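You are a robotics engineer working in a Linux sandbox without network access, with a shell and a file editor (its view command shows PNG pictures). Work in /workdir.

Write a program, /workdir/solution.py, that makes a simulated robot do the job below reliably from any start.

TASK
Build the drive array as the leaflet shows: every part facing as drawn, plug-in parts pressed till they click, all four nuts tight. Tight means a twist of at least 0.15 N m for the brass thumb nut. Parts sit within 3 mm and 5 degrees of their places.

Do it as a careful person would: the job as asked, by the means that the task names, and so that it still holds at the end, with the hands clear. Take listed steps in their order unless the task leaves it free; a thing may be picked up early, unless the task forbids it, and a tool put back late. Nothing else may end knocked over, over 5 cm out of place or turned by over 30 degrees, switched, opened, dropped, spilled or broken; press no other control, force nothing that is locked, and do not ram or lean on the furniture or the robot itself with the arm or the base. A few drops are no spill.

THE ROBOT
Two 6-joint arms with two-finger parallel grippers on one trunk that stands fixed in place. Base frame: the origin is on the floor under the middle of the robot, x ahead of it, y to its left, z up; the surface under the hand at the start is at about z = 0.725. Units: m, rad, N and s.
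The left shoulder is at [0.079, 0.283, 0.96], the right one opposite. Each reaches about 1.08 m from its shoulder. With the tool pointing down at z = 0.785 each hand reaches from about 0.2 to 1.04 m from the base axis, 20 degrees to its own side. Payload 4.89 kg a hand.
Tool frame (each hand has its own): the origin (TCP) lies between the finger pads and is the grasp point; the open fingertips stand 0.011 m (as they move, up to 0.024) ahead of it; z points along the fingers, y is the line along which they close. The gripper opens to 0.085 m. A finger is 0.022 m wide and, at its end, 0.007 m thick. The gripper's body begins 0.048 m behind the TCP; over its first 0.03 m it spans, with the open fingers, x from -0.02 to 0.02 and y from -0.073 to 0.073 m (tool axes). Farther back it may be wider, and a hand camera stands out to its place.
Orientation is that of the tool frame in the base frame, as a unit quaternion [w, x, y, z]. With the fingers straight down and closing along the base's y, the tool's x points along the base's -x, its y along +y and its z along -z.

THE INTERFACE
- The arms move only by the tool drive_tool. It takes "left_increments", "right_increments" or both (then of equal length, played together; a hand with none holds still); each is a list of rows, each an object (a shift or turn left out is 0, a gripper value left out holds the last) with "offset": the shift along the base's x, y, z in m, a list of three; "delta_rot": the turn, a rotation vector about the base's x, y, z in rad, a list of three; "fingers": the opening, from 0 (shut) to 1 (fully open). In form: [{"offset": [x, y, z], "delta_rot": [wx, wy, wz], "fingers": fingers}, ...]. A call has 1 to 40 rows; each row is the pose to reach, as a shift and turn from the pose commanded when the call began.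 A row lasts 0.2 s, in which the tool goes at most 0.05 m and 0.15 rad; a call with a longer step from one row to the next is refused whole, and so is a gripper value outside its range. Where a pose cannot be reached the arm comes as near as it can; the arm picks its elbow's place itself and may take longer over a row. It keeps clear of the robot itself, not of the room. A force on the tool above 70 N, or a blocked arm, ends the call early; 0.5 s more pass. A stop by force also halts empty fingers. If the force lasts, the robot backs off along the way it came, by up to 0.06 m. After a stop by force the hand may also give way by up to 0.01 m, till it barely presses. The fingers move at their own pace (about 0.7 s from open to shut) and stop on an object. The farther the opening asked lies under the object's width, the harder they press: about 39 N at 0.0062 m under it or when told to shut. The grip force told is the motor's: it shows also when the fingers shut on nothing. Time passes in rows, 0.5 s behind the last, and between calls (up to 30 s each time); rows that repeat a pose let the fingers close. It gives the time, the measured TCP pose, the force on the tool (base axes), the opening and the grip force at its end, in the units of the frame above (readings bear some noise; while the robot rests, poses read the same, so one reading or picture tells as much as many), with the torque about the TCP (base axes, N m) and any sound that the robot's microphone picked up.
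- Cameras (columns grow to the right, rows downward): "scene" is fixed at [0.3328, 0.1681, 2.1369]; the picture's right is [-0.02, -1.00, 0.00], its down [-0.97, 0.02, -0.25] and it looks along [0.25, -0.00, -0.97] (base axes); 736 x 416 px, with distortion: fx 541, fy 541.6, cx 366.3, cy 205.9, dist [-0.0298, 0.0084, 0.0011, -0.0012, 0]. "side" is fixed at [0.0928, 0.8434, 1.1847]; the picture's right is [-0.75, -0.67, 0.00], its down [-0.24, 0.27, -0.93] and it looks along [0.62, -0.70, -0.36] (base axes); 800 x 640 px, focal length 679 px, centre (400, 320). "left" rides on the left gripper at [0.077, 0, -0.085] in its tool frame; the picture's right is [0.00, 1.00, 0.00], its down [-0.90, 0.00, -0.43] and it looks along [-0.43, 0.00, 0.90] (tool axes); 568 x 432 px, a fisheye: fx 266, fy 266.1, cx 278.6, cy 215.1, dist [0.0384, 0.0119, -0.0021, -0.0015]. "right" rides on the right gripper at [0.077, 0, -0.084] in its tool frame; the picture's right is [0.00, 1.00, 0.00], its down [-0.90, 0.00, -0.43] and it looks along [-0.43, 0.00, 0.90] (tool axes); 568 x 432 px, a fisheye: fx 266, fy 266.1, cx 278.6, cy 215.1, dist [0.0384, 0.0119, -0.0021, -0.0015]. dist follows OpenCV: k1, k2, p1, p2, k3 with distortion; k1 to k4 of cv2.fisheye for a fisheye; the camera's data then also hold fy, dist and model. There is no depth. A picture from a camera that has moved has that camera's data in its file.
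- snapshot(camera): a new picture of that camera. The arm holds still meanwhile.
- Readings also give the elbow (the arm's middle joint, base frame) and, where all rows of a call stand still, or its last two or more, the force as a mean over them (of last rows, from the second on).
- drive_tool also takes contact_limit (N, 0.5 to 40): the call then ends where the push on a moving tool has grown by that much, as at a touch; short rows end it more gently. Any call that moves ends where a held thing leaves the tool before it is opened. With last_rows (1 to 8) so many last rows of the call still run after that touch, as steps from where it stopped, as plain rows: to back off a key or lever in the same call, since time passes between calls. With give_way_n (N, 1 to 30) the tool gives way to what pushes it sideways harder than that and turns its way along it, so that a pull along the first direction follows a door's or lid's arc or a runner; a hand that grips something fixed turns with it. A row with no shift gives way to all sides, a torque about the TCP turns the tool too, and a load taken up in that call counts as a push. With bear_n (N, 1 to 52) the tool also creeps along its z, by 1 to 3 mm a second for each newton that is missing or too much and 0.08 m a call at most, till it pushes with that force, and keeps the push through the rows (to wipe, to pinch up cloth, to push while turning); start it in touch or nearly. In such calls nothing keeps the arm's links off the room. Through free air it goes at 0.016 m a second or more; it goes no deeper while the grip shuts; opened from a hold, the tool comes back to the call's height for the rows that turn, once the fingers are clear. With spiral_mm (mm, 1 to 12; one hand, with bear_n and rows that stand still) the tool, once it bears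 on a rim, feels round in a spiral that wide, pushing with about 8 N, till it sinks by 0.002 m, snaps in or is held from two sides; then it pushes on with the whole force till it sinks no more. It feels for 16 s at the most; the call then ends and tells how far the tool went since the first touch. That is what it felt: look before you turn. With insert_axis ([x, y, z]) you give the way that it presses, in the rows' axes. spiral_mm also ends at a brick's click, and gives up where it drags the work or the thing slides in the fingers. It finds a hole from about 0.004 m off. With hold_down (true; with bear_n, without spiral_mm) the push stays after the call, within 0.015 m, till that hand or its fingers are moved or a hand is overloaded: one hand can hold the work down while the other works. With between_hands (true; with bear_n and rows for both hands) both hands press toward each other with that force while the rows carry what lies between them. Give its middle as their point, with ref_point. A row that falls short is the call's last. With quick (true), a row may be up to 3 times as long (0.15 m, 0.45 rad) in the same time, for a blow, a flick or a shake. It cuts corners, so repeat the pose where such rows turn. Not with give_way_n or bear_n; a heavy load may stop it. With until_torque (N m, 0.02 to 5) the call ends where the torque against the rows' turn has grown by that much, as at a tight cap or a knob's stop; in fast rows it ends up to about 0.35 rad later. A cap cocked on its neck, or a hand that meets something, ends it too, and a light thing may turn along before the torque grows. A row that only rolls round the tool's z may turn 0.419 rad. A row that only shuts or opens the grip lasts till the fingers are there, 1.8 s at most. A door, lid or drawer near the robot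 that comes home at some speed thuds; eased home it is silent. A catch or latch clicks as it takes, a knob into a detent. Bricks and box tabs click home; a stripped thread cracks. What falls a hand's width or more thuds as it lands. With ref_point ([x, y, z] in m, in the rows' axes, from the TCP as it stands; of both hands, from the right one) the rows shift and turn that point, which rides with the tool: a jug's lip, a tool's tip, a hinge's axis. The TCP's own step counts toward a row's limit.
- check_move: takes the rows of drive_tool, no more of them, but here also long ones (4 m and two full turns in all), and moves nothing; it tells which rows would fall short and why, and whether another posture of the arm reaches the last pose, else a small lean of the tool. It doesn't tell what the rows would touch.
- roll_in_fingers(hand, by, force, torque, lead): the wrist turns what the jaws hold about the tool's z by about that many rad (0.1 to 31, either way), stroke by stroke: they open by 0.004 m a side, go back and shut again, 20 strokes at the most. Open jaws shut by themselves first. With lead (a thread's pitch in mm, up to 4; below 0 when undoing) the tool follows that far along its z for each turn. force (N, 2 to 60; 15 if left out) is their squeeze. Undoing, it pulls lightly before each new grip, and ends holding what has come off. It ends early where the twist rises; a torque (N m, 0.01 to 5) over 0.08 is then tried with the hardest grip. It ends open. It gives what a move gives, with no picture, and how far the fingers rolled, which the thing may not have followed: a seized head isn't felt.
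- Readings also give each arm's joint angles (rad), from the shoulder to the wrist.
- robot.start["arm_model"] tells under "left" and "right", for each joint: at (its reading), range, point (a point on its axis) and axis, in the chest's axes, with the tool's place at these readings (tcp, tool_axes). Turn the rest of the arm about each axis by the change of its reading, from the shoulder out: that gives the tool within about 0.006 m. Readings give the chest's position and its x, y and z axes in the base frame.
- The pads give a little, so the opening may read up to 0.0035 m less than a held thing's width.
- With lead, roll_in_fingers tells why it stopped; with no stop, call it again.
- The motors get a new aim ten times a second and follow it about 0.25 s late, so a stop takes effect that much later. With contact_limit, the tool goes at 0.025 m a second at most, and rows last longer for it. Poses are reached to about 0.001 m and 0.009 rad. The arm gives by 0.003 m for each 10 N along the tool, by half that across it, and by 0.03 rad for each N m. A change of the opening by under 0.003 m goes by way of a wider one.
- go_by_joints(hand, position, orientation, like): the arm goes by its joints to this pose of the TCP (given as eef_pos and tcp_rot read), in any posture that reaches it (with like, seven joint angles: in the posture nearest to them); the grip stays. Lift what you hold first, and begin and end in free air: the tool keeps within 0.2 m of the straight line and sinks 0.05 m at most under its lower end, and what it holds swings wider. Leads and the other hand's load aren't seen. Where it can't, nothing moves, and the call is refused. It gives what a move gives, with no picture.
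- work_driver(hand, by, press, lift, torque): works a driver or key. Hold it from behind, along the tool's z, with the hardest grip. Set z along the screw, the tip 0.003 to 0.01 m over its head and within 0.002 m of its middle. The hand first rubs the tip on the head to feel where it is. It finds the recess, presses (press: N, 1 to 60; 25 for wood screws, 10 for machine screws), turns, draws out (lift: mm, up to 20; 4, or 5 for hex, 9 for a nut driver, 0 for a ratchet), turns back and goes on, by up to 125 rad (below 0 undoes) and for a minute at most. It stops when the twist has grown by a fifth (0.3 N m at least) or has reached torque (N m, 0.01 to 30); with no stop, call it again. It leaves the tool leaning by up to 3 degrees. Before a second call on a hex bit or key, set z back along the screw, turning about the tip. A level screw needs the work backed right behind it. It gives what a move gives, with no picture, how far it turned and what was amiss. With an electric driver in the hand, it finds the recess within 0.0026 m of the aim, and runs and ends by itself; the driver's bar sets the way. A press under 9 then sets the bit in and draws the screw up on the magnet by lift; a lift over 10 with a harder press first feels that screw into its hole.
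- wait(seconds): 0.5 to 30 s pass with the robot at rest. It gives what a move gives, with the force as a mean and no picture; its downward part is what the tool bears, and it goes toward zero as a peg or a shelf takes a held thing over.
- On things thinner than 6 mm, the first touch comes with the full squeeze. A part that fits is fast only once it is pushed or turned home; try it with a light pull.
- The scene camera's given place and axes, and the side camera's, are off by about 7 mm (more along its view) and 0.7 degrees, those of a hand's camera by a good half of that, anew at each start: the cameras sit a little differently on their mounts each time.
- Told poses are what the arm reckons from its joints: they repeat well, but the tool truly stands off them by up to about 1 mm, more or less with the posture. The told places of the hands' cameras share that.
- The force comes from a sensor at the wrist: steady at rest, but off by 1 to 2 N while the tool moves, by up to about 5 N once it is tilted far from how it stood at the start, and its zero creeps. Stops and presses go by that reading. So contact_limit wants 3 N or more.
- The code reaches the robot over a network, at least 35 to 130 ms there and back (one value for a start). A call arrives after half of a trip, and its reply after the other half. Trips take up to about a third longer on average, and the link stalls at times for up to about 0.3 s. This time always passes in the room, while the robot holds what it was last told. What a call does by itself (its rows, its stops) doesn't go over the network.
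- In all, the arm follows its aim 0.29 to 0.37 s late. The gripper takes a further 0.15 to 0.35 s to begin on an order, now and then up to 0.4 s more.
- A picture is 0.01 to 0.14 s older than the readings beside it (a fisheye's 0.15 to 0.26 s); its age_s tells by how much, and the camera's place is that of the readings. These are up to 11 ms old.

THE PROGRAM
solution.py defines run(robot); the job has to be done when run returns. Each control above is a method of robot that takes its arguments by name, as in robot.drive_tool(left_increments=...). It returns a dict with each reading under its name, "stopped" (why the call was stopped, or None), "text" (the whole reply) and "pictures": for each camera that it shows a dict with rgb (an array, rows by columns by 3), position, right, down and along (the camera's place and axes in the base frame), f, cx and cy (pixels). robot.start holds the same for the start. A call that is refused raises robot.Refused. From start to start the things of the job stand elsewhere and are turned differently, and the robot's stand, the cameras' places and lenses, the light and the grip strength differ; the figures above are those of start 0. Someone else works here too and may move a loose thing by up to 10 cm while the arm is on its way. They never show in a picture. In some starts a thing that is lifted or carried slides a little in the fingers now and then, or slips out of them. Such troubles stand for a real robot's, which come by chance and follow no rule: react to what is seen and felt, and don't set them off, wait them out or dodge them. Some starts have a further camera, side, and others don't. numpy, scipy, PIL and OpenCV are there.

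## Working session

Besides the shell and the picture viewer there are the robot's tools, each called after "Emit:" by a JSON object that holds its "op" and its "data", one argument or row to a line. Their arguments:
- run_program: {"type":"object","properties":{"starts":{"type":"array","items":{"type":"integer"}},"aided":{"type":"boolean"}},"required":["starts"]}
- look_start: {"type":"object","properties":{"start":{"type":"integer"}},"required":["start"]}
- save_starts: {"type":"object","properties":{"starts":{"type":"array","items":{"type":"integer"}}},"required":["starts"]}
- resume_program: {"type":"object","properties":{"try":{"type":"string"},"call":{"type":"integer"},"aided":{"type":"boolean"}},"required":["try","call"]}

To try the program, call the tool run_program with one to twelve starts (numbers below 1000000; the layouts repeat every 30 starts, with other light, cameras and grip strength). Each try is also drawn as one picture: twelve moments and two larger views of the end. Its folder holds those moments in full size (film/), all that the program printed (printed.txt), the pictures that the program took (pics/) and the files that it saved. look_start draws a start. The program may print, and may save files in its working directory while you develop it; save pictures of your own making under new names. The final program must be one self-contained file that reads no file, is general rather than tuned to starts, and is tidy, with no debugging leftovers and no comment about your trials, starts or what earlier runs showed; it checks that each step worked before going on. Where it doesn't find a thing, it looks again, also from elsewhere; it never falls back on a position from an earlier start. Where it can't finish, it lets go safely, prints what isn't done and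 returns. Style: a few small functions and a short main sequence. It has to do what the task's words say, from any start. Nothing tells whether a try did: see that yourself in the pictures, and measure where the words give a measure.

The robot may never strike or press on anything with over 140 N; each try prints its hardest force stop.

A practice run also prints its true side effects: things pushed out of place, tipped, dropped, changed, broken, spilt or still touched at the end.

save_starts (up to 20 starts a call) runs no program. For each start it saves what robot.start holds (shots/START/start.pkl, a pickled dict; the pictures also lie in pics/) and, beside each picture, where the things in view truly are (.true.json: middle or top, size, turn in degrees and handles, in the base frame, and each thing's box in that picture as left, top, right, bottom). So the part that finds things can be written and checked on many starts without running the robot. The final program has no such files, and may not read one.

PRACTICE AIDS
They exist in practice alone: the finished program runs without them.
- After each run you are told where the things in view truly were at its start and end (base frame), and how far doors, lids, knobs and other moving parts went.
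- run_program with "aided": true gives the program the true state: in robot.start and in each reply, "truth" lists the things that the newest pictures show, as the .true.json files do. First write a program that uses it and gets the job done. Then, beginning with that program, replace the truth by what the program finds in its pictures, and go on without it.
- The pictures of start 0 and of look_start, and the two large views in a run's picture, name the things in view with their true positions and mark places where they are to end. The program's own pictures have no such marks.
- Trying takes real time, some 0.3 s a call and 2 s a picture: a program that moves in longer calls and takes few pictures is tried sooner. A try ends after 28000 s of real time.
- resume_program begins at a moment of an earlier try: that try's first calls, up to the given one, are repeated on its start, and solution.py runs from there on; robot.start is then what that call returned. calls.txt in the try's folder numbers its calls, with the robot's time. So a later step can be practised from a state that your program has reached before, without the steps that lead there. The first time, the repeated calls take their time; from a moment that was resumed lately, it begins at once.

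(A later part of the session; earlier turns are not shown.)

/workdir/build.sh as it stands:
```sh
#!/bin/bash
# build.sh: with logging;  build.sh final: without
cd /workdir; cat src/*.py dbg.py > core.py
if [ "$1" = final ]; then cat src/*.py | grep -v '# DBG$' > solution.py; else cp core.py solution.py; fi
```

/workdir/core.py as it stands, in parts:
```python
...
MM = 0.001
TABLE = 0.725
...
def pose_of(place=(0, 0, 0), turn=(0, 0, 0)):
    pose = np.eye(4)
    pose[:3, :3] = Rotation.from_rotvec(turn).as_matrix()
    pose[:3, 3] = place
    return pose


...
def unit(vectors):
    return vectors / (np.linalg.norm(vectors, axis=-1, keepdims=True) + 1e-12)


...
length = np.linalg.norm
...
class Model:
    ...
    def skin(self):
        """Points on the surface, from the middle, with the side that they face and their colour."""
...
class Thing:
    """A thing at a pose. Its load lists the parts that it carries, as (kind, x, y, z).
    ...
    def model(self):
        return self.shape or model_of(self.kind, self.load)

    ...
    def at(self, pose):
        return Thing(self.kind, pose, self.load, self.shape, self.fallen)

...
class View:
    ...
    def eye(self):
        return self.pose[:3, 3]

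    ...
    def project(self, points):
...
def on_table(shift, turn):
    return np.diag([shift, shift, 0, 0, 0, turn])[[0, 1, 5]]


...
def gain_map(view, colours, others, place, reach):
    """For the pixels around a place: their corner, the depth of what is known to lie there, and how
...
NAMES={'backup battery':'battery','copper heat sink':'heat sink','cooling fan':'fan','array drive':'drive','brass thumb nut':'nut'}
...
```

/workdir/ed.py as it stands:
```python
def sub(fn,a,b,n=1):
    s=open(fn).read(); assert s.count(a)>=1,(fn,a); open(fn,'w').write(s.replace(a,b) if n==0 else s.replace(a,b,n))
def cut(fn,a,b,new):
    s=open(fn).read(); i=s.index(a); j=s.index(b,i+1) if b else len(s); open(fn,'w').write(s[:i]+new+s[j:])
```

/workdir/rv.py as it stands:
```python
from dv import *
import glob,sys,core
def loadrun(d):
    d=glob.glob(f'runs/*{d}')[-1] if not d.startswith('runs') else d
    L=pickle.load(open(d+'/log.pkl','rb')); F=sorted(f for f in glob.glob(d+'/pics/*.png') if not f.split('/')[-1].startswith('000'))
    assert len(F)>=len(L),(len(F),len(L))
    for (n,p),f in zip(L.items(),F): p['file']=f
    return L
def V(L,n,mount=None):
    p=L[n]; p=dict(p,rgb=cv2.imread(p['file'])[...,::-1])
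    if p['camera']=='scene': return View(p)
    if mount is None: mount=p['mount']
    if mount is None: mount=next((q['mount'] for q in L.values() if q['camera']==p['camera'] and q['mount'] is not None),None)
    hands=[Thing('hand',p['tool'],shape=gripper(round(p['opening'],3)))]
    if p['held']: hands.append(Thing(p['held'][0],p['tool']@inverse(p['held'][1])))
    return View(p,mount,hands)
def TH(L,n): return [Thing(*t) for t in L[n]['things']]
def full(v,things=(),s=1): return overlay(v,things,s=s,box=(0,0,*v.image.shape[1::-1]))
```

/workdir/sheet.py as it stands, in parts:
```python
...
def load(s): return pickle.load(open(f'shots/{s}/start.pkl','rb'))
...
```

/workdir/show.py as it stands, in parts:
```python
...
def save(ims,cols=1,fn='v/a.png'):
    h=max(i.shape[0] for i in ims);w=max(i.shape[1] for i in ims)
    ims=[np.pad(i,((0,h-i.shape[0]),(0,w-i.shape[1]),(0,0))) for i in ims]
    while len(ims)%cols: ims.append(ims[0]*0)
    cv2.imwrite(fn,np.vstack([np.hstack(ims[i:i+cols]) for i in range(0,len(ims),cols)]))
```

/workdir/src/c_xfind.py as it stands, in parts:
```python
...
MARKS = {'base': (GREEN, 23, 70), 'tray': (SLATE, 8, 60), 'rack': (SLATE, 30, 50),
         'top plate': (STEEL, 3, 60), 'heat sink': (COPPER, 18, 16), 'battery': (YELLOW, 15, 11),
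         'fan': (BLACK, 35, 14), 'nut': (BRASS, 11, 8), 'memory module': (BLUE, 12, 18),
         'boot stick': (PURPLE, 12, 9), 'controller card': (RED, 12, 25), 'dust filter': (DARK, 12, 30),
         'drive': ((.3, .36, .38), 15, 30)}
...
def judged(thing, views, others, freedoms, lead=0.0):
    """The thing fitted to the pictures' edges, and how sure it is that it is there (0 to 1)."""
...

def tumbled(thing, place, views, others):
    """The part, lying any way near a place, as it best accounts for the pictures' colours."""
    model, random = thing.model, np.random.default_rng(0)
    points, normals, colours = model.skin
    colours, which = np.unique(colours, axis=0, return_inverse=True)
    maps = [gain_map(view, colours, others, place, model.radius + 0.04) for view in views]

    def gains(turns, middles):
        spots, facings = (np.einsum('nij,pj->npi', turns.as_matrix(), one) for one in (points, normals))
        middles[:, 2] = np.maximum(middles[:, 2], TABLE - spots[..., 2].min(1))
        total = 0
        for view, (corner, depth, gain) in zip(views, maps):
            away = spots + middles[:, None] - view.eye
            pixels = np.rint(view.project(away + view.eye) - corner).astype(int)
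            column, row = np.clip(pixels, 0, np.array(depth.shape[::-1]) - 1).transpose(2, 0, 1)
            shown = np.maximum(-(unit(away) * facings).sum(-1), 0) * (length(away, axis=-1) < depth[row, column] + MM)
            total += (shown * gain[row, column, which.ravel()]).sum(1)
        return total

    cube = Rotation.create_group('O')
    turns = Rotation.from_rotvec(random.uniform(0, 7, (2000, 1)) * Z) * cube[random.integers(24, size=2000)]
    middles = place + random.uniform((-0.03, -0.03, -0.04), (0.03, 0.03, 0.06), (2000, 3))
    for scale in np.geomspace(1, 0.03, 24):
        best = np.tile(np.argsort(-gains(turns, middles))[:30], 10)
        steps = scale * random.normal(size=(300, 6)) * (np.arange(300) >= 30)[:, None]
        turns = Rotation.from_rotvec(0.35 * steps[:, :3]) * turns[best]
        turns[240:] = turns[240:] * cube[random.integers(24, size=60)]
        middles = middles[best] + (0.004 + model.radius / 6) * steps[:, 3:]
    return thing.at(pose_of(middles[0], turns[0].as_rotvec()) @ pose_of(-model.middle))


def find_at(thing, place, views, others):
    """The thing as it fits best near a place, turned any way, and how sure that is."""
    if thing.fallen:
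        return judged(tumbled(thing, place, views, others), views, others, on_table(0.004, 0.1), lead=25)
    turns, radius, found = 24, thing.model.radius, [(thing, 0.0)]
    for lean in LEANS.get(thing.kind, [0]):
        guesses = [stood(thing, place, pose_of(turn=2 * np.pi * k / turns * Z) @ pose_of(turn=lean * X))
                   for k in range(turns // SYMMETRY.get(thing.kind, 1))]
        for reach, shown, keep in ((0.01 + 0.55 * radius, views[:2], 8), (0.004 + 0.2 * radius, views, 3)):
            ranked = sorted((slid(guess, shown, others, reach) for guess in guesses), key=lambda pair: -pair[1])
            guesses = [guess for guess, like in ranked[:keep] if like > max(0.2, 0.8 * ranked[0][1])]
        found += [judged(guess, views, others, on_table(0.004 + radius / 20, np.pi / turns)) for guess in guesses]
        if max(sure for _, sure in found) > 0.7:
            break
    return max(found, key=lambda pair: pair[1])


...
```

Emit:
{"op": "run_program", "data": {
  "starts": [0,9,22,24,31,33,34,36,37,38,42,58],
  "aided": true
}}

```text
start 0: the program ran to its end; ended at 363 s after 154 calls; force stops 0; side effects: none; picture: runs/013_start0/film.png
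truly, at the start (base frame, m): cooling fan middle [0.64, -0.174, 0.755], turned -168.0 degrees; cooling fan middle [0.996, -0.143, 0.755], turned 102.0 degrees; dust filter middle [0.9, -0.1, 0.761], turned -90.0 degrees; top plate middle [0.785, 0.382, 0.739], turned -6.0 degrees; backup battery middle [0.62, 0.064, 0.735], turned -170.0 degrees; memory module middle [0.784, -0.059, 0.748], turned -90.0 degrees; memory module middle [0.784, -0.141, 0.748], turned -90.0 degrees; copper heat sink middle [0.673, 0.122, 0.737], turned 135.0 degrees; boot stick middle [0.82, -0.142, 0.753], turned -90.0 degrees; controller card middle [0.818, -0.062, 0.76], turned -90.0 degrees; array drive middle [0.695, -0.02, 0.783], turned -92.0 degrees; array drive middle [0.694, -0.048, 0.783], turned -92.0 degrees; array drive middle [0.693, -0.076, 0.783], turned -92.0 degrees; array drive middle [0.692, -0.104, 0.783], turned -92.0 degrees; brass thumb nut middle [0.612, 0.26, 0.732], turned 173.0 degrees; brass thumb nut middle [0.618, 0.301, 0.732], turned -83.0 degrees
truly, at the end (base frame, m): cooling fan middle [0.897, 0.0, 0.738], turned 83.0 degrees; cooling fan middle [0.996, -0.143, 0.755], turned 102.0 degrees; dust filter middle [0.9, -0.101, 0.761], turned -90.0 degrees; top plate middle [0.785, 0.382, 0.739], turned -6.0 degrees; backup battery middle [0.619, 0.064, 0.735], turned -170.0 degrees; memory module middle [0.784, -0.06, 0.748], turned -90.0 degrees; memory module middle [0.756, -0.137, 0.732], turned -92.0 degrees; copper heat sink middle [0.673, 0.122, 0.737], turned 135.0 degrees; boot stick middle [0.703, 0.072, 0.729], turned 3.0 degrees; controller card middle [0.818, -0.063, 0.76], turned -90.0 degrees; array drive middle [0.695, -0.02,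 0.783], turned -92.0 degrees; array drive middle [0.694, -0.048, 0.783], turned -92.0 degrees; array drive middle [0.693, -0.076, 0.783], turned -92.0 degrees; array drive middle [0.692, -0.104, 0.783], turned -92.0 degrees; brass thumb nut middle [0.612, 0.26, 0.732], turned 173.0 degrees; brass thumb nut middle [0.618, 0.301, 0.732], turned -83.0 degrees
cpu 142.696326725

start 9: the program ran to its end; ended at 355 s after 151 calls; force stops 0; side effects: arr drive on the floor; picture: runs/013_start9/film.png
truly, at the start (base frame, m): cooling fan middle [1.058, -0.219, 0.755], turned -166.0 degrees; cooling fan middle [0.638, -0.298, 0.755], turned -126.0 degrees; dust filter middle [0.9, -0.2, 0.761], turned -90.0 degrees; top plate middle [0.762, 0.369, 0.739], turned 2.0 degrees; backup battery middle [0.665, -0.014, 0.735], turned 100.0 degrees; memory module middle [0.784, -0.159, 0.748], turned -90.0 degrees; memory module middle [0.784, -0.241, 0.748], turned -90.0 degrees; copper heat sink middle [0.682, 0.15, 0.737], turned 103.0 degrees; boot stick middle [0.82, -0.242, 0.753], turned -90.0 degrees; controller card middle [0.818, -0.162, 0.76], turned -90.0 degrees; array drive middle [0.705, -0.105, 0.783], turned -91.0 degrees; array drive middle [0.704, -0.133, 0.783], turned -91.0 degrees; array drive middle [0.704, -0.161, 0.783], turned -91.0 degrees; array drive middle [0.703, -0.189, 0.783], turned -91.0 degrees; brass thumb nut middle [0.773, 0.201, 0.732], turned 64.0 degrees; brass thumb nut middle [0.696, 0.094, 0.732], turned 37.0 degrees
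truly, at the end (base frame, m): cooling fan middle [1.058, -0.219, 0.755], turned -166.0 degrees; cooling fan middle [0.638, -0.298, 0.755], turned -126.0 degrees; dust filter middle [0.9, -0.2, 0.761], turned -90.0 degrees; top plate middle [0.762, 0.369, 0.739], turned 2.0 degrees; backup battery middle [0.664, -0.015, 0.735], turned 100.0 degrees; memory module middle [0.784, -0.159, 0.748], turned -90.0 degrees; memory module middle [0.779, -0.243, 0.748], turned -99.0 degrees; copper heat sink middle [0.682, 0.149, 0.737], turned 99.0 degrees; boot stick middle [0.82, -0.242, 0.753], turned -90.0 degrees; controller card middle [0.818, -0.162, 0.76], turned -90.0 degrees; array drive middle [0.807, -0.092, 0.035], turned -104.0 degrees; array drive middle [0.704, -0.133, 0.783], turned -91.0 degrees; array drive middle [0.704, -0.161, 0.783], turned -91.0 degrees; array drive middle [0.703, -0.189, 0.783], turned -91.0 degrees; brass thumb nut middle [0.773, 0.201, 0.732], turned 64.0 degrees; brass thumb nut middle [0.697, 0.094, 0.732], turned 47.0 degrees
cpu 131.665335967

start 22: the program ran to its end; ended at 340 s after 148 calls; force stops 0; side effects: arr drive on the floor; picture: runs/013_start22/film.png
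truly, at the start (base frame, m): cooling fan middle [0.97, -0.285, 0.755], turned -146.0 degrees; cooling fan middle [0.853, -0.308, 0.76], turned -102.0 degrees; dust filter middle [0.9, -0.2, 0.761], turned -90.0 degrees; top plate middle [0.796, 0.339, 0.739], turned -115.0 degrees; backup battery middle [0.669, -0.019, 0.735], turned -137.0 degrees; memory module middle [0.784, -0.159, 0.748], turned -90.0 degrees; memory module middle [0.784, -0.241, 0.748], turned -90.0 degrees; copper heat sink middle [0.609, 0.152, 0.737], turned 95.0 degrees; boot stick middle [0.82, -0.242, 0.753], turned -90.0 degrees; controller card middle [0.818, -0.162, 0.76], turned -90.0 degrees; array drive middle [0.669, -0.153, 0.783], turned -68.0 degrees; array drive middle [0.679, -0.179, 0.783], turned -68.0 degrees; array drive middle [0.69, -0.205, 0.783], turned -68.0 degrees; array drive middle [0.7, -0.231, 0.783], turned -68.0 degrees; brass thumb nut middle [0.606, 0.223, 0.732], turned 85.0 degrees; brass thumb nut middle [0.591, 0.348, 0.732], turned -163.0 degrees
truly, at the end (base frame, m): cooling fan middle [0.97, -0.285, 0.755], turned -146.0 degrees; cooling fan middle [0.853, -0.308, 0.759], turned -102.0 degrees; dust filter middle [0.878, -0.159, 0.761], turned -91.0 degrees; top plate middle [0.796, 0.339, 0.739], turned -115.0 degrees; backup battery middle [0.665, 0.002, 0.734], turned -111.0 degrees; memory module middle [0.785, -0.159, 0.748], turned -90.0 degrees; memory module middle [0.784, -0.241, 0.748], turned -90.0 degrees; copper heat sink middle [0.609, 0.152, 0.737], turned 95.0 degrees; boot stick middle [0.82, -0.242, 0.753], turned -90.0 degrees; controller card middle [0.818, -0.162, 0.76], turned -90.0 degrees; array drive middle [0.36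, 0.508, 0.005], turned -105.0 degrees; array drive middle [0.679, -0.179, 0.783], turned -68.0 degrees; array drive middle [0.69, -0.205, 0.783], turned -68.0 degrees; array drive middle [0.7, -0.231, 0.783], turned -68.0 degrees; brass thumb nut middle [0.724, 0.131, 0.734], turned 55.0 degrees; brass thumb nut middle [0.591, 0.348, 0.732], turned -163.0 degrees
cpu 192.811368037

start 24: the program ran to its end; ended at 354 s after 151 calls; force stops 0; side effects: none; picture: runs/013_start24/film.png
truly, at the start (base frame, m): cooling fan middle [0.984, -0.073, 0.755], turned 160.0 degrees; cooling fan middle [0.732, 0.037, 0.755], turned -98.0 degrees; dust filter middle [0.9, 0.0, 0.761], turned -90.0 degrees; top plate middle [0.818, 0.479, 0.739], turned 3.0 degrees; backup battery middle [0.609, 0.268, 0.735], turned 107.0 degrees; memory module middle [0.784, 0.041, 0.748], turned -90.0 degrees; memory module middle [0.784, -0.041, 0.748], turned -90.0 degrees; copper heat sink middle [0.636, 0.51, 0.737], turned -14.0 degrees; boot stick middle [0.82, -0.042, 0.753], turned -90.0 degrees; controller card middle [0.818, 0.038, 0.76], turned -90.0 degrees; array drive middle [0.656, 0.186, 0.783], turned -95.0 degrees; array drive middle [0.653, 0.158, 0.783], turned -95.0 degrees; array drive middle [0.651, 0.13, 0.783], turned -95.0 degrees; array drive middle [0.649, 0.102, 0.783], turned -95.0 degrees; brass thumb nut middle [0.621, 0.419, 0.732], turned 68.0 degrees; brass thumb nut middle [0.668, 0.381, 0.732], turned -176.0 degrees
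truly, at the end (base frame, m): cooling fan middle [0.984, -0.073, 0.755], turned 160.0 degrees; cooling fan middle [0.732, 0.037, 0.755], turned -98.0 degrees; dust filter middle [0.852, 0.144, 0.758], turned -95.0 degrees; top plate middle [0.818, 0.479, 0.739], turned 3.0 degrees; backup battery middle [0.609, 0.268, 0.735], turned 107.0 degrees; memory module middle [0.781, 0.04, 0.748], turned -90.0 degrees; memory module middle [0.782, -0.041, 0.748], turned -90.0 degrees; copper heat sink middle [0.636, 0.51, 0.737], turned -20.0 degrees; boot stick middle [0.818, -0.043, 0.753], turned -90.0 degrees; controller card middle [0.796, 0.099, 0.743], turned -73.0 degrees; array drive middle [0.656, 0.186, 0.783], turned -95.0 degrees; array drive middle [0.653, 0.158, 0.783], turned -95.0 degrees; array drive middle [0.651, 0.13, 0.783], turned -95.0 degrees; array drive middle [0.649, 0.102, 0.783], turned -95.0 degrees; brass thumb nut middle [0.621, 0.419, 0.732], turned 68.0 degrees; brass thumb nut middle [0.668, 0.381, 0.732], turned -176.0 degrees
cpu 134.691386755

start 31: the program ran to its end; ended at 349 s after 147 calls; force stops 0; side effects: none; picture: runs/013_start31/film.png
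truly, at the start (base frame, m): cooling fan middle [0.675, -0.27, 0.755], turned -158.0 degrees; cooling fan middle [0.83, -0.272, 0.755], turned 24.0 degrees; dust filter middle [0.902, -0.124, 0.761], turned -90.0 degrees; top plate middle [0.814, 0.454, 0.739], turned 9.0 degrees; backup battery middle [0.672, 0.188, 0.735], turned 10.0 degrees; memory module middle [0.787, -0.083, 0.748], turned -90.0 degrees; memory module middle [0.786, -0.165, 0.748], turned -90.0 degrees; copper heat sink middle [0.622, 0.13, 0.737], turned -21.0 degrees; boot stick middle [0.822, -0.166, 0.753], turned -90.0 degrees; controller card middle [0.82, -0.086, 0.76], turned -90.0 degrees; array drive middle [0.637, -0.115, 0.783], turned -72.0 degrees; array drive middle [0.646, -0.142, 0.783], turned -72.0 degrees; array drive middle [0.654, -0.169, 0.783], turned -72.0 degrees; array drive middle [0.663, -0.195, 0.783], turned -72.0 degrees; brass thumb nut middle [0.677, 0.246, 0.732], turned 61.0 degrees; brass thumb nut middle [0.655, 0.408, 0.732], turned -13.0 degrees
truly, at the end (base frame, m): cooling fan middle [0.675, -0.27, 0.755], turned -158.0 degrees; cooling fan middle [0.83, -0.272, 0.755], turned 24.0 degrees; dust filter middle [0.902, -0.124, 0.761], turned -90.0 degrees; top plate middle [0.814, 0.454, 0.739], turned 9.0 degrees; backup battery middle [0.607, 0.175, 0.735], turned 10.0 degrees; memory module middle [0.787, -0.083, 0.748], turned -90.0 degrees; memory module middle [0.786, -0.165, 0.748], turned -90.0 degrees; copper heat sink middle [0.682, -0.048, 0.737], turned -60.0 degrees; boot stick middle [0.813, -0.136, 0.753], turned -103.0 degrees; controller card middle [0.82, -0.086, 0.76], turned -90.0 degrees; array drive middle [0.637, -0.115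, 0.783], turned -72.0 degrees; array drive middle [0.646, -0.142, 0.783], turned -72.0 degrees; array drive middle [0.654, -0.168, 0.783], turned -72.0 degrees; array drive middle [0.663, -0.195, 0.783], turned -72.0 degrees; brass thumb nut middle [0.672, 0.231, 0.735], turned -5.0 degrees; brass thumb nut middle [0.655, 0.408, 0.732], turned -13.0 degrees
cpu 180.466715733

start 33: the program ran to its end; ended at 341 s after 145 calls; force stops 0; side effects: none; picture: runs/013_start33/film.png
truly, at the start (base frame, m): cooling fan middle [0.875, -0.003, 0.755], turned 7.0 degrees; cooling fan middle [0.951, -0.136, 0.755], turned -104.0 degrees; dust filter middle [0.9, -0.1, 0.761], turned -90.0 degrees; top plate middle [0.758, 0.458, 0.739], turned -92.0 degrees; backup battery middle [0.671, 0.233, 0.735], turned 50.0 degrees; memory module middle [0.784, -0.059, 0.748], turned -90.0 degrees; memory module middle [0.784, -0.141, 0.748], turned -90.0 degrees; copper heat sink middle [0.625, 0.127, 0.737], turned 170.0 degrees; boot stick middle [0.82, -0.142, 0.753], turned -90.0 degrees; controller card middle [0.818, -0.062, 0.76], turned -90.0 degrees; array drive middle [0.694, -0.1, 0.783], turned -107.0 degrees; array drive middle [0.686, -0.127, 0.783], turned -107.0 degrees; array drive middle [0.677, -0.154, 0.783], turned -107.0 degrees; array drive middle [0.669, -0.181, 0.783], turned -107.0 degrees; brass thumb nut middle [0.702, 0.291, 0.732], turned 123.0 degrees; brass thumb nut middle [0.695, 0.129, 0.732], turned -41.0 degrees
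truly, at the end (base frame, m): cooling fan middle [0.875, -0.003, 0.755], turned 7.0 degrees; cooling fan middle [0.957, -0.138, 0.755], turned -118.0 degrees; dust filter middle [0.913, -0.084, 0.743], turned 157.0 degrees; top plate middle [0.758, 0.458, 0.739], turned -92.0 degrees; backup battery middle [0.671, 0.233, 0.735], turned 50.0 degrees; memory module middle [0.784, -0.059, 0.748], turned -90.0 degrees; memory module middle [0.784, -0.141, 0.748], turned -90.0 degrees; copper heat sink middle [0.644, 0.109, 0.737], turned 30.0 degrees; boot stick middle [0.855, -0.129, 0.737], turned -60.0 degrees; controller card middle [0.818, -0.062, 0.76], turned -90.0 degrees; array drive middle [0.694, -0.1, 0.783], turned -107.0 degrees; array drive middle [0.686, -0.127, 0.783], turned -107.0 degrees; array drive middle [0.677, -0.154, 0.783], turned -107.0 degrees; array drive middle [0.669, -0.18, 0.783], turned -107.0 degrees; brass thumb nut middle [0.702, 0.291, 0.732], turned 123.0 degrees; brass thumb nut middle [0.63, 0.203, 0.732], turned -17.0 degrees
cpu 213.220982826

start 34: the program ran to its end; ended at 273 s after 118 calls; force stops 0; side effects: none; picture: runs/013_start34/film.png
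truly, at the start (base frame, m): cooling fan middle [0.428, -0.797, 0.755], turned 29.0 degrees; cooling fan middle [0.503, -0.886, 0.755], turned -126.0 degrees; dust filter middle [0.601, -0.742, 0.761], turned -135.0 degrees; top plate middle [0.902, -0.301, 0.739], turned -151.0 degrees; backup battery middle [0.558, -0.47, 0.735], turned 9.0 degrees; memory module middle [0.548, -0.631, 0.748], turned -135.0 degrees; memory module middle [0.49, -0.689, 0.748], turned -135.0 degrees; copper heat sink middle [0.595, -0.363, 0.737], turned 21.0 degrees; boot stick middle [0.515, -0.716, 0.753], turned -135.0 degrees; controller card middle [0.57, -0.657, 0.76], turned -135.0 degrees; array drive middle [0.464, -0.542, 0.783], turned -116.0 degrees; array drive middle [0.452, -0.567, 0.783], turned -116.0 degrees; array drive middle [0.44, -0.592, 0.783], turned -116.0 degrees; array drive middle [0.427, -0.617, 0.783], turned -116.0 degrees; brass thumb nut middle [0.714, -0.264, 0.732], turned -50.0 degrees; brass thumb nut middle [0.789, -0.196, 0.732], turned -17.0 degrees
truly, at the end (base frame, m): cooling fan middle [0.428, -0.797, 0.755], turned 29.0 degrees; cooling fan middle [0.503, -0.886, 0.755], turned -126.0 degrees; dust filter middle [0.601, -0.742, 0.761], turned -135.0 degrees; top plate middle [0.894, -0.31, 0.739], turned -152.0 degrees; backup battery middle [0.559, -0.486, 0.735], turned -17.0 degrees; memory module middle [0.548, -0.631, 0.748], turned -135.0 degrees; memory module middle [0.49, -0.689, 0.748], turned -135.0 degrees; copper heat sink middle [0.553, -0.435, 0.737], turned 30.0 degrees; boot stick middle [0.515, -0.716, 0.753], turned -135.0 degrees; controller card middle [0.57, -0.657, 0.76], turned -135.0 degrees; array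 drive middle [-0.003, -0.223, 0.051], turned -136.0 degrees; array drive middle [0.452, -0.567, 0.783], turned -116.0 degrees; array drive middle [0.439, -0.592, 0.783], turned -116.0 degrees; array drive middle [0.427, -0.617, 0.783], turned -116.0 degrees; brass thumb nut middle [0.714, -0.264, 0.732], turned -50.0 degrees; brass thumb nut middle [0.788, -0.196, 0.732], turned -25.0 degrees
cpu 111.450976904

start 36: the program ran to its end; ended at 356 s after 149 calls; force stops 0; side effects: none; picture: runs/013_start36/film.png
truly, at the start (base frame, m): cooling fan middle [0.921, -0.272, 0.755], turned 92.0 degrees; cooling fan middle [0.721, -0.287, 0.755], turned -174.0 degrees; dust filter middle [0.95, -0.132, 0.761], turned -92.0 degrees; top plate middle [0.868, 0.34, 0.739], turned -6.0 degrees; backup battery middle [0.699, 0.026, 0.735], turned -4.0 degrees; memory module middle [0.836, -0.087, 0.748], turned -92.0 degrees; memory module middle [0.833, -0.169, 0.748], turned -92.0 degrees; copper heat sink middle [0.688, 0.339, 0.737], turned -129.0 degrees; boot stick middle [0.869, -0.171, 0.753], turned -92.0 degrees; controller card middle [0.869, -0.091, 0.76], turned -92.0 degrees; array drive middle [0.739, -0.056, 0.783], turned -89.0 degrees; array drive middle [0.74, -0.084, 0.783], turned -89.0 degrees; array drive middle [0.74, -0.112, 0.783], turned -89.0 degrees; array drive middle [0.74, -0.14, 0.783], turned -89.0 degrees; brass thumb nut middle [0.834, 0.48, 0.732], turned -112.0 degrees; brass thumb nut middle [0.761, 0.502, 0.732], turned 60.0 degrees
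truly, at the end (base frame, m): cooling fan middle [0.921, -0.272, 0.755], turned 92.0 degrees; cooling fan middle [0.721, -0.287, 0.755], turned -174.0 degrees; dust filter middle [0.919, -0.106, 0.777], turned -93.0 degrees; top plate middle [0.868, 0.34, 0.739], turned -6.0 degrees; backup battery middle [0.829, 0.029, 0.766], turned -4.0 degrees; memory module middle [0.836, -0.087, 0.748], turned -92.0 degrees; memory module middle [0.833, -0.169, 0.748], turned -92.0 degrees; copper heat sink middle [0.688, 0.339, 0.737], turned -129.0 degrees; boot stick middle [0.869, -0.171, 0.753], turned -92.0 degrees; controller card middle [0.869, -0.091, 0.76], turned -92.0 degrees; array drive middle [0.664, 0.093, 0.73], turned 111.0 degrees; array drive middle [0.74, -0.084, 0.783], turned -89.0 degrees; array drive middle [0.74, -0.112, 0.783], turned -89.0 degrees; array drive middle [0.74, -0.14, 0.783], turned -89.0 degrees; brass thumb nut middle [0.834, 0.48, 0.732], turned -112.0 degrees; brass thumb nut middle [0.829, 0.368, 0.735], turned -30.0 degrees
cpu 141.23013984699998

start 37: the program ran to its end; ended at 350 s after 153 calls; force stops 0; side effects: none; picture: runs/013_start37/film.png
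truly, at the start (base frame, m): cooling fan middle [0.985, -0.132, 0.755], turned -80.0 degrees; cooling fan middle [0.805, -0.265, 0.755], turned -101.0 degrees; dust filter middle [0.9, -0.1, 0.761], turned -90.0 degrees; top plate middle [0.772, 0.414, 0.739], turned -6.0 degrees; backup battery middle [0.599, -0.124, 0.735], turned 79.0 degrees; memory module middle [0.784, -0.059, 0.748], turned -90.0 degrees; memory module middle [0.784, -0.141, 0.748], turned -90.0 degrees; copper heat sink middle [0.684, 0.139, 0.737], turned 59.0 degrees; boot stick middle [0.82, -0.142, 0.753], turned -90.0 degrees; controller card middle [0.818, -0.062, 0.76], turned -90.0 degrees; array drive middle [0.678, -0.024, 0.783], turned -75.0 degrees; array drive middle [0.685, -0.051, 0.783], turned -75.0 degrees; array drive middle [0.692, -0.078, 0.783], turned -75.0 degrees; array drive middle [0.699, -0.105, 0.783], turned -75.0 degrees; brass thumb nut middle [0.61, 0.36, 0.732], turned -31.0 degrees; brass thumb nut middle [0.764, 0.579, 0.732], turned -150.0 degrees
truly, at the end (base frame, m): cooling fan middle [0.985, -0.132, 0.755], turned -80.0 degrees; cooling fan middle [0.821, -0.464, 0.744], turned 61.0 degrees; dust filter middle [0.812, 0.003, 0.786], turned -89.0 degrees; top plate middle [0.772, 0.414, 0.739], turned -6.0 degrees; backup battery middle [0.599, -0.124, 0.735], turned 79.0 degrees; memory module middle [0.783, -0.06, 0.748], turned -89.0 degrees; memory module middle [0.783, -0.141, 0.748], turned -90.0 degrees; copper heat sink middle [0.684, 0.139, 0.737], turned 59.0 degrees; boot stick middle [0.819, -0.142, 0.753], turned -90.0 degrees; controller card middle [0.764, 0.068, 0.771], turned 124.0 degrees; array drive middle [0.694, 0.01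, 0.775], turned -76.0 degrees; array drive middle [0.685, -0.051, 0.783], turned -75.0 degrees; array drive middle [0.692, -0.078, 0.783], turned -75.0 degrees; array drive middle [0.699, -0.105, 0.783], turned -75.0 degrees; brass thumb nut middle [0.61, 0.36, 0.732], turned -31.0 degrees; brass thumb nut middle [0.764, 0.579, 0.732], turned -150.0 degrees
cpu 126.067234663

start 38: the program ran to its end; ended at 351 s after 150 calls; force stops 0; side effects: none; picture: runs/013_start38/film.png
truly, at the start (base frame, m): cooling fan middle [0.702, -0.188, 0.755], turned 174.0 degrees; cooling fan middle [0.731, -0.141, 0.755], turned -163.0 degrees; dust filter middle [0.914, -0.021, 0.761], turned -92.0 degrees; top plate middle [0.81, 0.424, 0.739], turned 1.0 degrees; backup battery middle [0.656, 0.084, 0.735], turned 66.0 degrees; memory module middle [0.799, 0.023, 0.748], turned -92.0 degrees; memory module middle [0.797, -0.059, 0.748], turned -92.0 degrees; copper heat sink middle [0.606, 0.404, 0.737], turned 153.0 degrees; boot stick middle [0.833, -0.061, 0.753], turned -92.0 degrees; controller card middle [0.833, 0.019, 0.76], turned -92.0 degrees; array drive middle [0.702, 0.007, 0.783], turned -102.0 degrees; array drive middle [0.697, -0.021, 0.783], turned -102.0 degrees; array drive middle [0.691, -0.048, 0.783], turned -102.0 degrees; array drive middle [0.685, -0.075, 0.783], turned -102.0 degrees; brass thumb nut middle [0.767, 0.602, 0.732], turned -58.0 degrees; brass thumb nut middle [0.677, 0.234, 0.732], turned 140.0 degrees
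truly, at the end (base frame, m): cooling fan middle [0.702, -0.188, 0.755], turned 174.0 degrees; cooling fan middle [0.731, -0.141, 0.755], turned -163.0 degrees; dust filter middle [0.914, -0.021, 0.761], turned -92.0 degrees; top plate middle [0.81, 0.424, 0.739], turned 0.0 degrees; backup battery middle [0.655, 0.085, 0.735], turned 66.0 degrees; memory module middle [0.799, 0.023, 0.748], turned -91.0 degrees; memory module middle [0.824, 0.057, 0.749], turned -110.0 degrees; copper heat sink middle [0.606, 0.404, 0.737], turned 153.0 degrees; boot stick middle [0.833, -0.061, 0.753], turned -92.0 degrees; controller card middle [0.835, 0.019, 0.76], turned -92.0 degrees; array drive middle [0.756, 0.137, 0.809], turned -103.0 degrees; array drive middle [0.697, -0.021, 0.783], turned -102.0 degrees; array drive middle [0.691, -0.048, 0.783], turned -102.0 degrees; array drive middle [0.685, -0.075, 0.783], turned -102.0 degrees; brass thumb nut middle [0.83, 0.474, 0.738], turned -65.0 degrees; brass thumb nut middle [0.676, 0.235, 0.732], turned 137.0 degrees
cpu 155.980887523

start 42: the program ran to its end; ended at 430 s after 163 calls; force stops 0; side effects: none; picture: runs/013_start42/film.png
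truly, at the start (base frame, m): cooling fan middle [0.866, -0.111, 0.763], turned -102.0 degrees; cooling fan middle [0.734, -0.005, 0.755], turned 176.0 degrees; dust filter middle [0.895, -0.158, 0.761], turned -102.0 degrees; top plate middle [0.806, 0.473, 0.739], turned 74.0 degrees; backup battery middle [0.622, 0.016, 0.735], turned -11.0 degrees; memory module middle [0.791, -0.093, 0.748], turned -102.0 degrees; memory module middle [0.773, -0.173, 0.748], turned -102.0 degrees; copper heat sink middle [0.669, 0.143, 0.737], turned 56.0 degrees; boot stick middle [0.808, -0.181, 0.753], turned -102.0 degrees; controller card middle [0.823, -0.103, 0.76], turned -102.0 degrees; array drive middle [0.651, -0.092, 0.783], turned -72.0 degrees; array drive middle [0.66, -0.119, 0.783], turned -72.0 degrees; array drive middle [0.668, -0.145, 0.783], turned -72.0 degrees; array drive middle [0.677, -0.172, 0.783], turned -72.0 degrees; brass thumb nut middle [0.653, 0.521, 0.732], turned 164.0 degrees; brass thumb nut middle [0.627, 0.417, 0.732], turned -176.0 degrees
truly, at the end (base frame, m): cooling fan middle [0.865, -0.111, 0.763], turned -102.0 degrees; cooling fan middle [0.734, -0.005, 0.755], turned 176.0 degrees; dust filter middle [0.893, -0.157, 0.761], turned -102.0 degrees; top plate middle [0.806, 0.473, 0.739], turned 74.0 degrees; backup battery middle [0.62, 0.022, 0.735], turned -14.0 degrees; memory module middle [0.788, -0.092, 0.748], turned -102.0 degrees; memory module middle [0.771, -0.172, 0.748], turned -102.0 degrees; copper heat sink middle [0.669, 0.143, 0.737], turned 56.0 degrees; boot stick middle [0.847, 0.011, 0.729], turned -132.0 degrees; controller card middle [0.799, -0.115, 0.752], turned -110.0 degrees; array drive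 middle [0.633, 0.002, 0.747], turned -104.0 degrees; array drive middle [0.66, -0.119, 0.783], turned -72.0 degrees; array drive middle [0.668, -0.145, 0.783], turned -72.0 degrees; array drive middle [0.677, -0.172, 0.783], turned -72.0 degrees; brass thumb nut middle [0.662, 0.493, 0.732], turned -139.0 degrees; brass thumb nut middle [0.627, 0.417, 0.732], turned -176.0 degrees
cpu 254.20618256

start 58: the program ran to its end; ended at 312 s after 133 calls; force stops 0; side effects: none; picture: runs/013_start58/film.png
truly, at the start (base frame, m): cooling fan middle [0.929, -0.224, 0.763], turned -10.0 degrees; cooling fan middle [1.084, -0.207, 0.755], turned 94.0 degrees; dust filter middle [0.989, -0.141, 0.761], turned -87.0 degrees; top plate middle [0.925, 0.345, 0.739], turned 0.0 degrees; backup battery middle [0.717, 0.224, 0.735], turned 128.0 degrees; memory module middle [0.871, -0.107, 0.748], turned -87.0 degrees; memory module middle [0.876, -0.189, 0.748], turned -87.0 degrees; copper heat sink middle [0.788, 0.217, 0.737], turned -144.0 degrees; boot stick middle [0.912, -0.187, 0.753], turned -87.0 degrees; controller card middle [0.905, -0.108, 0.76], turned -87.0 degrees; array drive middle [0.735, -0.081, 0.783], turned -89.0 degrees; array drive middle [0.735, -0.109, 0.783], turned -89.0 degrees; array drive middle [0.736, -0.137, 0.783], turned -89.0 degrees; array drive middle [0.736, -0.165, 0.783], turned -89.0 degrees; brass thumb nut middle [0.861, 0.465, 0.732], turned 45.0 degrees; brass thumb nut middle [0.768, 0.49, 0.732], turned -178.0 degrees
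truly, at the end (base frame, m): cooling fan middle [0.928, -0.224, 0.763], turned -10.0 degrees; cooling fan middle [1.084, -0.207, 0.755], turned 94.0 degrees; dust filter middle [0.988, -0.141, 0.761], turned -87.0 degrees; top plate middle [0.925, 0.345, 0.739], turned 0.0 degrees; backup battery middle [0.717, 0.224, 0.735], turned 128.0 degrees; memory module middle [0.87, -0.107, 0.748], turned -87.0 degrees; memory module middle [0.874, -0.189, 0.748], turned -86.0 degrees; copper heat sink middle [0.788, 0.217, 0.737], turned -144.0 degrees; boot stick middle [0.962, -0.106, 0.737], turned -81.0 degrees; controller card middle [0.889, -0.051, 0.754], turned -45.0 degrees; array drive middle [0.735, -0.081, 0.783], turned -89.0 degrees; array drive middle [0.735, -0.109, 0.783], turned -89.0 degrees; array drive middle [0.736, -0.137, 0.783], turned -89.0 degrees; array drive middle [0.736, -0.165, 0.783], turned -89.0 degrees; brass thumb nut middle [0.861, 0.465, 0.732], turned 45.0 degrees; brass thumb nut middle [0.768, 0.49, 0.732], turned -178.0 degrees
cpu 142.05566469
```

```bash
cd /workdir && export OMP_NUM_THREADS=1 OPENBLAS_NUM_THREADS=1; cat > drops.py <<'E'
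from rv import *
def cases():
    out=[]
    for d in sorted(glob.glob('runs/013_*')):
        L=loadrun(d); prev=None
        for kind,a,b,pose,origin in pickle.load(open(d+'/drops.pkl','rb')):
            ns=[n for n in L if a<n<=b]; th=TH(L,ns[0])
            known=[t.part(s) for t in th for s in (None,*t.load) if t.part(s).kind==kind]
            c=[t for n in ns for t in L[n]['truth'] if NAMES.get(t['name'],t['name'])==kind and all(length(np.array(t['centre'])-k.middle)>.008 for k in known)]
            part=Thing(kind,pose); t=min(c,key=lambda t:length(np.array(t['centre'])-part.middle)) if c else None
            out.append(dict(run=d,L=L,ns=ns,kind=kind,pose=pose,origin=origin,true=t,things=th))
    return out
if __name__=='__main__':
  for i,c in enumerate(cases()):
    t=c['true']; p=Thing(c['kind'],c['pose']); o=Thing(c['kind'],c['origin'])
    print(i,c['run'][14:],c['kind'][:6],f"h{(c['pose'][2,3]-TABLE)*1000:.0f} carried{length((p.middle-o.middle)[:2])*1000:.0f}",*([f"rolled{length((t['centre']-p.middle)[:2])*1000:.0f} z{(t['centre'][2]-TABLE)*1000:.0f} tilt{t['tilt']}"] if t else ['--']),end=' | ' if i%2==0 else '\n')
  print(t)
E
python drops.py
```

```text
0 0 nut h175 carried54 -- | 1 0 drive h143 carried0 rolled1 z58 tilt0
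2 0 boot s h176 carried93 rolled151 z4 tilt90 | 3 0 batter h154 carried0 rolled1 z10 tilt0
4 0 memory h74 carried7 rolled22 z7 tilt109 | 5 0 fan h175 carried184 rolled166 z13 tilt91
6 22 nut h176 carried120 rolled64 z9 tilt54 | 7 22 drive h175 carried148 rolled644 z-720 tilt90
8 22 dust f h175 carried41 rolled6 z36 tilt0 | 9 22 memory h100 carried0 rolled1 z23 tilt9
10 22 batter h123 carried1 rolled20 z9 tilt90 | 11 22 nut h68 carried0 rolled64 z9 tilt54
12 24 nut h55 carried0 -- | 13 24 drive h176 carried2 rolled2 z58 tilt0
14 24 contro h175 carried45 rolled19 z21 tilt90 | 15 24 boot s h65 carried0 rolled1 z28 tilt0
16 24 dust f h175 carried168 rolled35 z33 tilt88 | 17 24 heat s h87 carried1 rolled1 z12 tilt0
18 31 nut h119 carried0 rolled15 z10 tilt90 | 19 31 drive h159 carried0 rolled1 z58 tilt0
20 31 boot s h175 carried33 rolled3 z28 tilt0 | 21 31 nut h176 carried49 rolled38 z10 tilt90
22 31 heat s h174 carried142 rolled140 z12 tilt0 | 23 33 nut h175 carried130 --
24 33 drive h175 carried1 rolled1 z58 tilt0 | 25 33 heat s h175 carried121 rolled100 z12 tilt0
26 33 dust f h175 carried93 rolled90 z18 tilt91 | 27 33 boot s h120 carried0 rolled38 z12 tilt90
28 34 nut h85 carried0 rolled1 z7 tilt0 | 29 34 drive h175 carried111 rolled638 z-674 tilt90
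30 34 top pl h175 carried12 rolled2 z14 tilt0 | 31 34 heat s h175 carried113 rolled93 z12 tilt0
32 34 nut h88 carried0 rolled56 z7 tilt0 | 33 36 nut h175 carried117 rolled34 z10 tilt180
34 36 drive h175 carried122 rolled129 z35 tilt90 | 35 36 memory h63 carried0 rolled2 z23 tilt2
36 36 dust f h175 carried40 rolled1 z52 tilt0 | 37 36 nut h175 carried55 rolled228 z10 tilt180
38 36 batter h175 carried130 rolled1 z41 tilt0 | 39 37 nut h175 carried77 --
40 37 drive h176 carried37 rolled1 z50 tilt0 | 41 37 fan h175 carried155 rolled353 z19 tilt93
42 37 contro h175 carried64 rolled77 z46 tilt106 | 43 37 dust f h175 carried162 rolled34 z61 tilt77
44 37 nut h110 carried0 -- | 45 38 nut h175 carried146 rolled15 z13 tilt90
46 38 drive h175 carried139 rolled5 z84 tilt6 | 47 38 nut h162 carried1 rolled2 z7 tilt0
48 38 top pl h48 carried0 rolled1 z14 tilt0 | 49 38 batter h126 carried1 rolled1 z10 tilt0
50 38 memory h175 carried106 rolled22 z24 tilt66 | 51 42 nut h80 carried1 --
52 42 drive h175 carried35 rolled70 z22 tilt75 | 53 42 boot s h175 carried138 rolled101 z4 tilt90
54 42 nut h58 carried1 rolled30 z7 tilt180 | 55 42 contro h79 carried9 rolled23 z27 tilt41
56 58 nut h175 carried31 -- | 57 58 drive h157 carried1 rolled0 z58 tilt0
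58 58 contro h95 carried5 rolled59 z29 tilt71 | 59 58 nut h175 carried23 --
60 58 boot s h175 carried84 rolled89 z12 tilt90 | 61 9 nut h58 carried0 --
62 9 drive h175 carried58 rolled88 z-690 tilt90 | 63 9 nut h151 carried1 rolled1 z7 tilt0
64 9 dust f h127 carried0 rolled1 z36 tilt0 | 65 9 memory h125 carried0 rolled6 z23 tilt5
66 9 heat s h70 carried0 rolled0 z12 tilt0 | {'name': 'copper heat sink', 'centre': [0.682, 0.149, 0.737], 'size': [0.04, 0.04, 0.024], 'yaw': 99.0, 'tilt': 0, 'foot_top_z': [0.725, 0.749]}
```

```bash
cd /workdir && export OMP_NUM_THREADS=1 OPENBLAS_NUM_THREADS=1; cat > t2.py <<'E'
from drops import *
C=cases(); ims=[]
for i in map(int,sys.argv[1:]):
    c=C[i]; vs=[V(c['L'],n) for n in c['ns']]; t=Thing(c['kind'],np.eye(4),fallen=True); pl=np.array(c['true']['centre'])
    cols=np.unique(t.model.skin[2],axis=0)
    for v in vs:
        lo,d,G=gain_map(v,cols,c['things'],pl,t.model.radius+.015); G=G.max(2,keepdims=True)
        raw_=show.gam((v.image[lo[1]:lo[1]+d.shape[0],lo[0]:lo[0]+d.shape[1],::-1]*215).clip(0,255),.65)
        for im in (raw_,np.repeat((128+250*G).clip(0,255).astype(np.uint8),3,2)):
            k=170/max(im.shape); ims.append(cv2.resize(np.ascontiguousarray(im[::-1,::-1]),None,fx=k,fy=k))
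show.save(ims,6)
E
python t2.py 2 4 6 18 33 34 14
```

```text
(no output)
```

View /workdir/v/a.png

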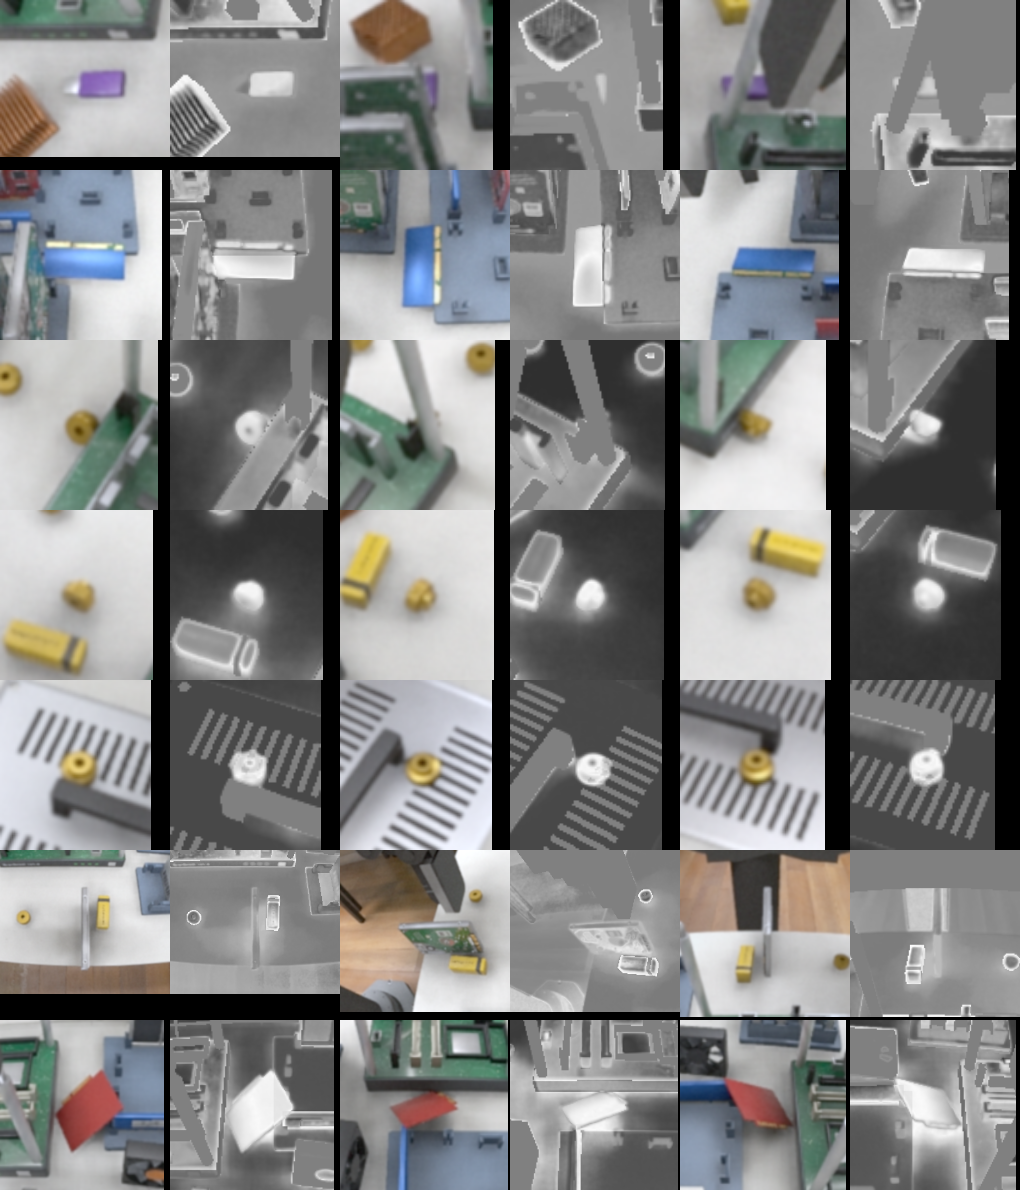

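```bash
cd /workdir && export OMP_NUM_THREADS=1 OPENBLAS_NUM_THREADS=1; python - <<'E'
from ed import *
f='src/c_xfind.py'
cut(f,"def tumbled(","def find_at(",'''def tumbled(thing, place, views, others):
    """The part, lying any way near a place, as it best accounts for the pictures' colours."""
    model, random = thing.model, np.random.default_rng(0)
    points, normals, colours = model.skin
    colours, which = np.unique(colours, axis=0, return_inverse=True)
    maps = [gain_map(view, colours, others, place, model.radius + 0.04) for view in views]

    def gains(turns, middles, worst):
        spots, facings = (np.einsum('nij,pj->npi', turns.as_matrix(), one) for one in (points, normals))
        middles[:, 2] = np.maximum(middles[:, 2], TABLE - spots[..., 2].min(1))
        total = 0
        for view, (corner, depth, gain) in zip(views, maps):
            away = spots + middles[:, None] - view.eye
            pixels = np.rint(view.project(away + view.eye) - corner).astype(int)
            column, row = np.clip(pixels, 0, np.array(depth.shape[::-1]) - 1).transpose(2, 0, 1)
            shown = np.maximum(-(unit(away) * facings).sum(-1), 0) * (length(away, axis=-1) < depth[row, column] + MM)
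            total += (shown * np.maximum(gain[row, column, which.ravel()], worst)).sum(1)
        return total

    cube = Rotation.create_group('O')
    turns = Rotation.from_rotvec(random.uniform(0, 7, (2000, 1)) * Z) * cube[random.integers(24, size=2000)]
    middles = place + random.uniform((-0.03, -0.03, -0.04), (0.03, 0.03, 0.05), (2000, 3))
    for scale in np.geomspace(1, 0.03, 30):
        best = np.tile(np.argsort(-gains(turns, middles, -0.5 * (1 - scale)))[:30], 10)
        steps = scale * random.normal(size=(300, 6)) * (np.arange(300) >= 30)[:, None]
        turns = Rotation.from_rotvec(0.4 * steps[:, :3]) * turns[best]
        turns[210:] = turns[210:] * cube[random.integers(24, size=90)]
        middles = middles[best] + (0.004 + model.radius / 6) * steps[:, 3:]
    return thing.at(pose_of(middles[0], turns[0].as_rotvec()) @ pose_of(-model.middle))


''')
E
./build.sh; cat > t2.py <<'E'
from drops import *
import time
C=cases(); part=int(sys.argv[1]); R={}
sel=[i for i,c in enumerate(C) if c['true'] and c['true']['centre'][2]>.7 and (c['true']['tilt']>3 or c['true']['foot_top_z'][0]>.726) and length(c['true']['centre']-Thing(c['kind'],c['origin']).middle)>.004]
if sys.argv[2:]: sel=list(map(int,sys.argv[2:]))
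def err(g,c): return f"{length(g.middle-c['true']['centre'])*1000:.0f}mm T{np.degrees(np.arccos(np.clip(g.pose[2,2],-1,1))):.0f}"
for i in sel[part::2]:
    c=C[i]; vs=[V(c['L'],n) for n in c['ns']]; t=Thing(c['kind'],np.eye(4),fallen=True); pl=np.array(c['true']['centre'])+(.008,-.006,0); pl[2]=TABLE+MARKS[t.kind][1]*MM; t0=time.time()
    f=tumbled(t,pl,vs,c['things']); g,s=judged(f,vs,c['things'],on_table(.004,.1),25)
    print(i,c['kind'][:6],f"T{c['true']['tilt']}: {err(f,c)} -> {err(g,c)} {s:.2f}",np.round(g.parts,2),f'{time.time()-t0:.0f}s',flush=True); R[i]=(f.pose,g.pose)
pickle.dump(R,open(f'/tmp/R{part}.pkl','wb'))
E
(python t2.py 0 & python t2.py 1; wait) | sort -n
```

```text
2 boot s T90: 13mm T89 -> 13mm T78 0.38 [0.56 0.46] 5s
4 memory T109: 2mm T107 -> 2mm T108 0.72 [0.84 0.73] 5s
5 fan T91: 3mm T86 -> 2mm T89 0.77 [0.9  0.72] 6s
6 nut T54: 3mm T151 -> 2mm T150 0.45 [0.59 0.59] 5s
8 dust f T0: 1mm T176 -> 3mm T175 0.45 [0.54 0.69] 8s
10 batter T90: 1mm T93 -> 0mm T95 0.73 [0.82 0.79] 5s
11 nut T54: 1mm T62 -> 1mm T60 0.51 [0.6  0.73] 4s
14 contro T90: 5mm T91 -> 2mm T90 0.60 [0.64 0.86] 5s
16 dust f T88: 2mm T89 -> 1mm T91 0.74 [0.84 0.79] 7s
18 nut T90: 1mm T82 -> 1mm T85 0.67 [0.78 0.75] 4s
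20 boot s T0: 17mm T86 -> 16mm T84 0.17 [0.31 0.32] 4s
21 nut T90: 1mm T80 -> 1mm T84 0.73 [0.81 0.81] 4s
26 dust f T91: 2mm T89 -> 1mm T87 0.76 [0.9 0.7] 7s
27 boot s T90: 2mm T94 -> 1mm T95 0.53 [0.73 0.53] 4s
33 nut T180: 1mm T36 -> 4mm T25 0.68 [0.77 0.77] 4s
34 drive T90: 18mm T84 -> 25mm T88 0.00 [0.24 0.62] 7s
36 dust f T0: 39mm T90 -> 38mm T88 0.15 [0.24 0.4 ] 8s
37 nut T180: 2mm T80 -> 5mm T81 0.54 [0.63 0.74] 4s
38 batter T0: 1mm T87 -> 1mm T93 0.49 [0.6  0.65] 6s
41 fan T93: 27mm T104 -> 26mm T103 0.15 [0.15 0.91] 3s
42 contro T106: 5mm T102 -> 1mm T106 0.65 [0.69 0.87] 5s
43 dust f T77: 32mm T81 -> 30mm T87 0.13 [0.17 0.64] 9s
45 nut T90: 1mm T92 -> 2mm T90 0.55 [0.66 0.69] 4s
46 drive T6: 69mm T79 -> 72mm T75 0.00 [0.17 0.55] 10s
50 memory T66: 1mm T75 -> 1mm T65 0.66 [0.81 0.66] 7s
52 drive T75: 15mm T105 -> 14mm T105 0.15 [0.23 0.45] 6s
53 boot s T90: 2mm T90 -> 1mm T87 0.60 [0.86 0.48] 5s
54 nut T180: 2mm T170 -> 0mm T180 0.66 [0.79 0.7 ] 4s
55 contro T41: 2mm T43 -> 1mm T41 0.76 [0.81 0.89] 5s
58 contro T71: 4mm T64 -> 2mm T66 0.24 [0.38 0.4 ] 6s
60 boot s T90: 1mm T103 -> 1mm T95 0.50 [0.62 0.63] 4s
65 memory T5: 3mm T2 -> 2mm T4 0.45 [0.66 0.47] 6s
```

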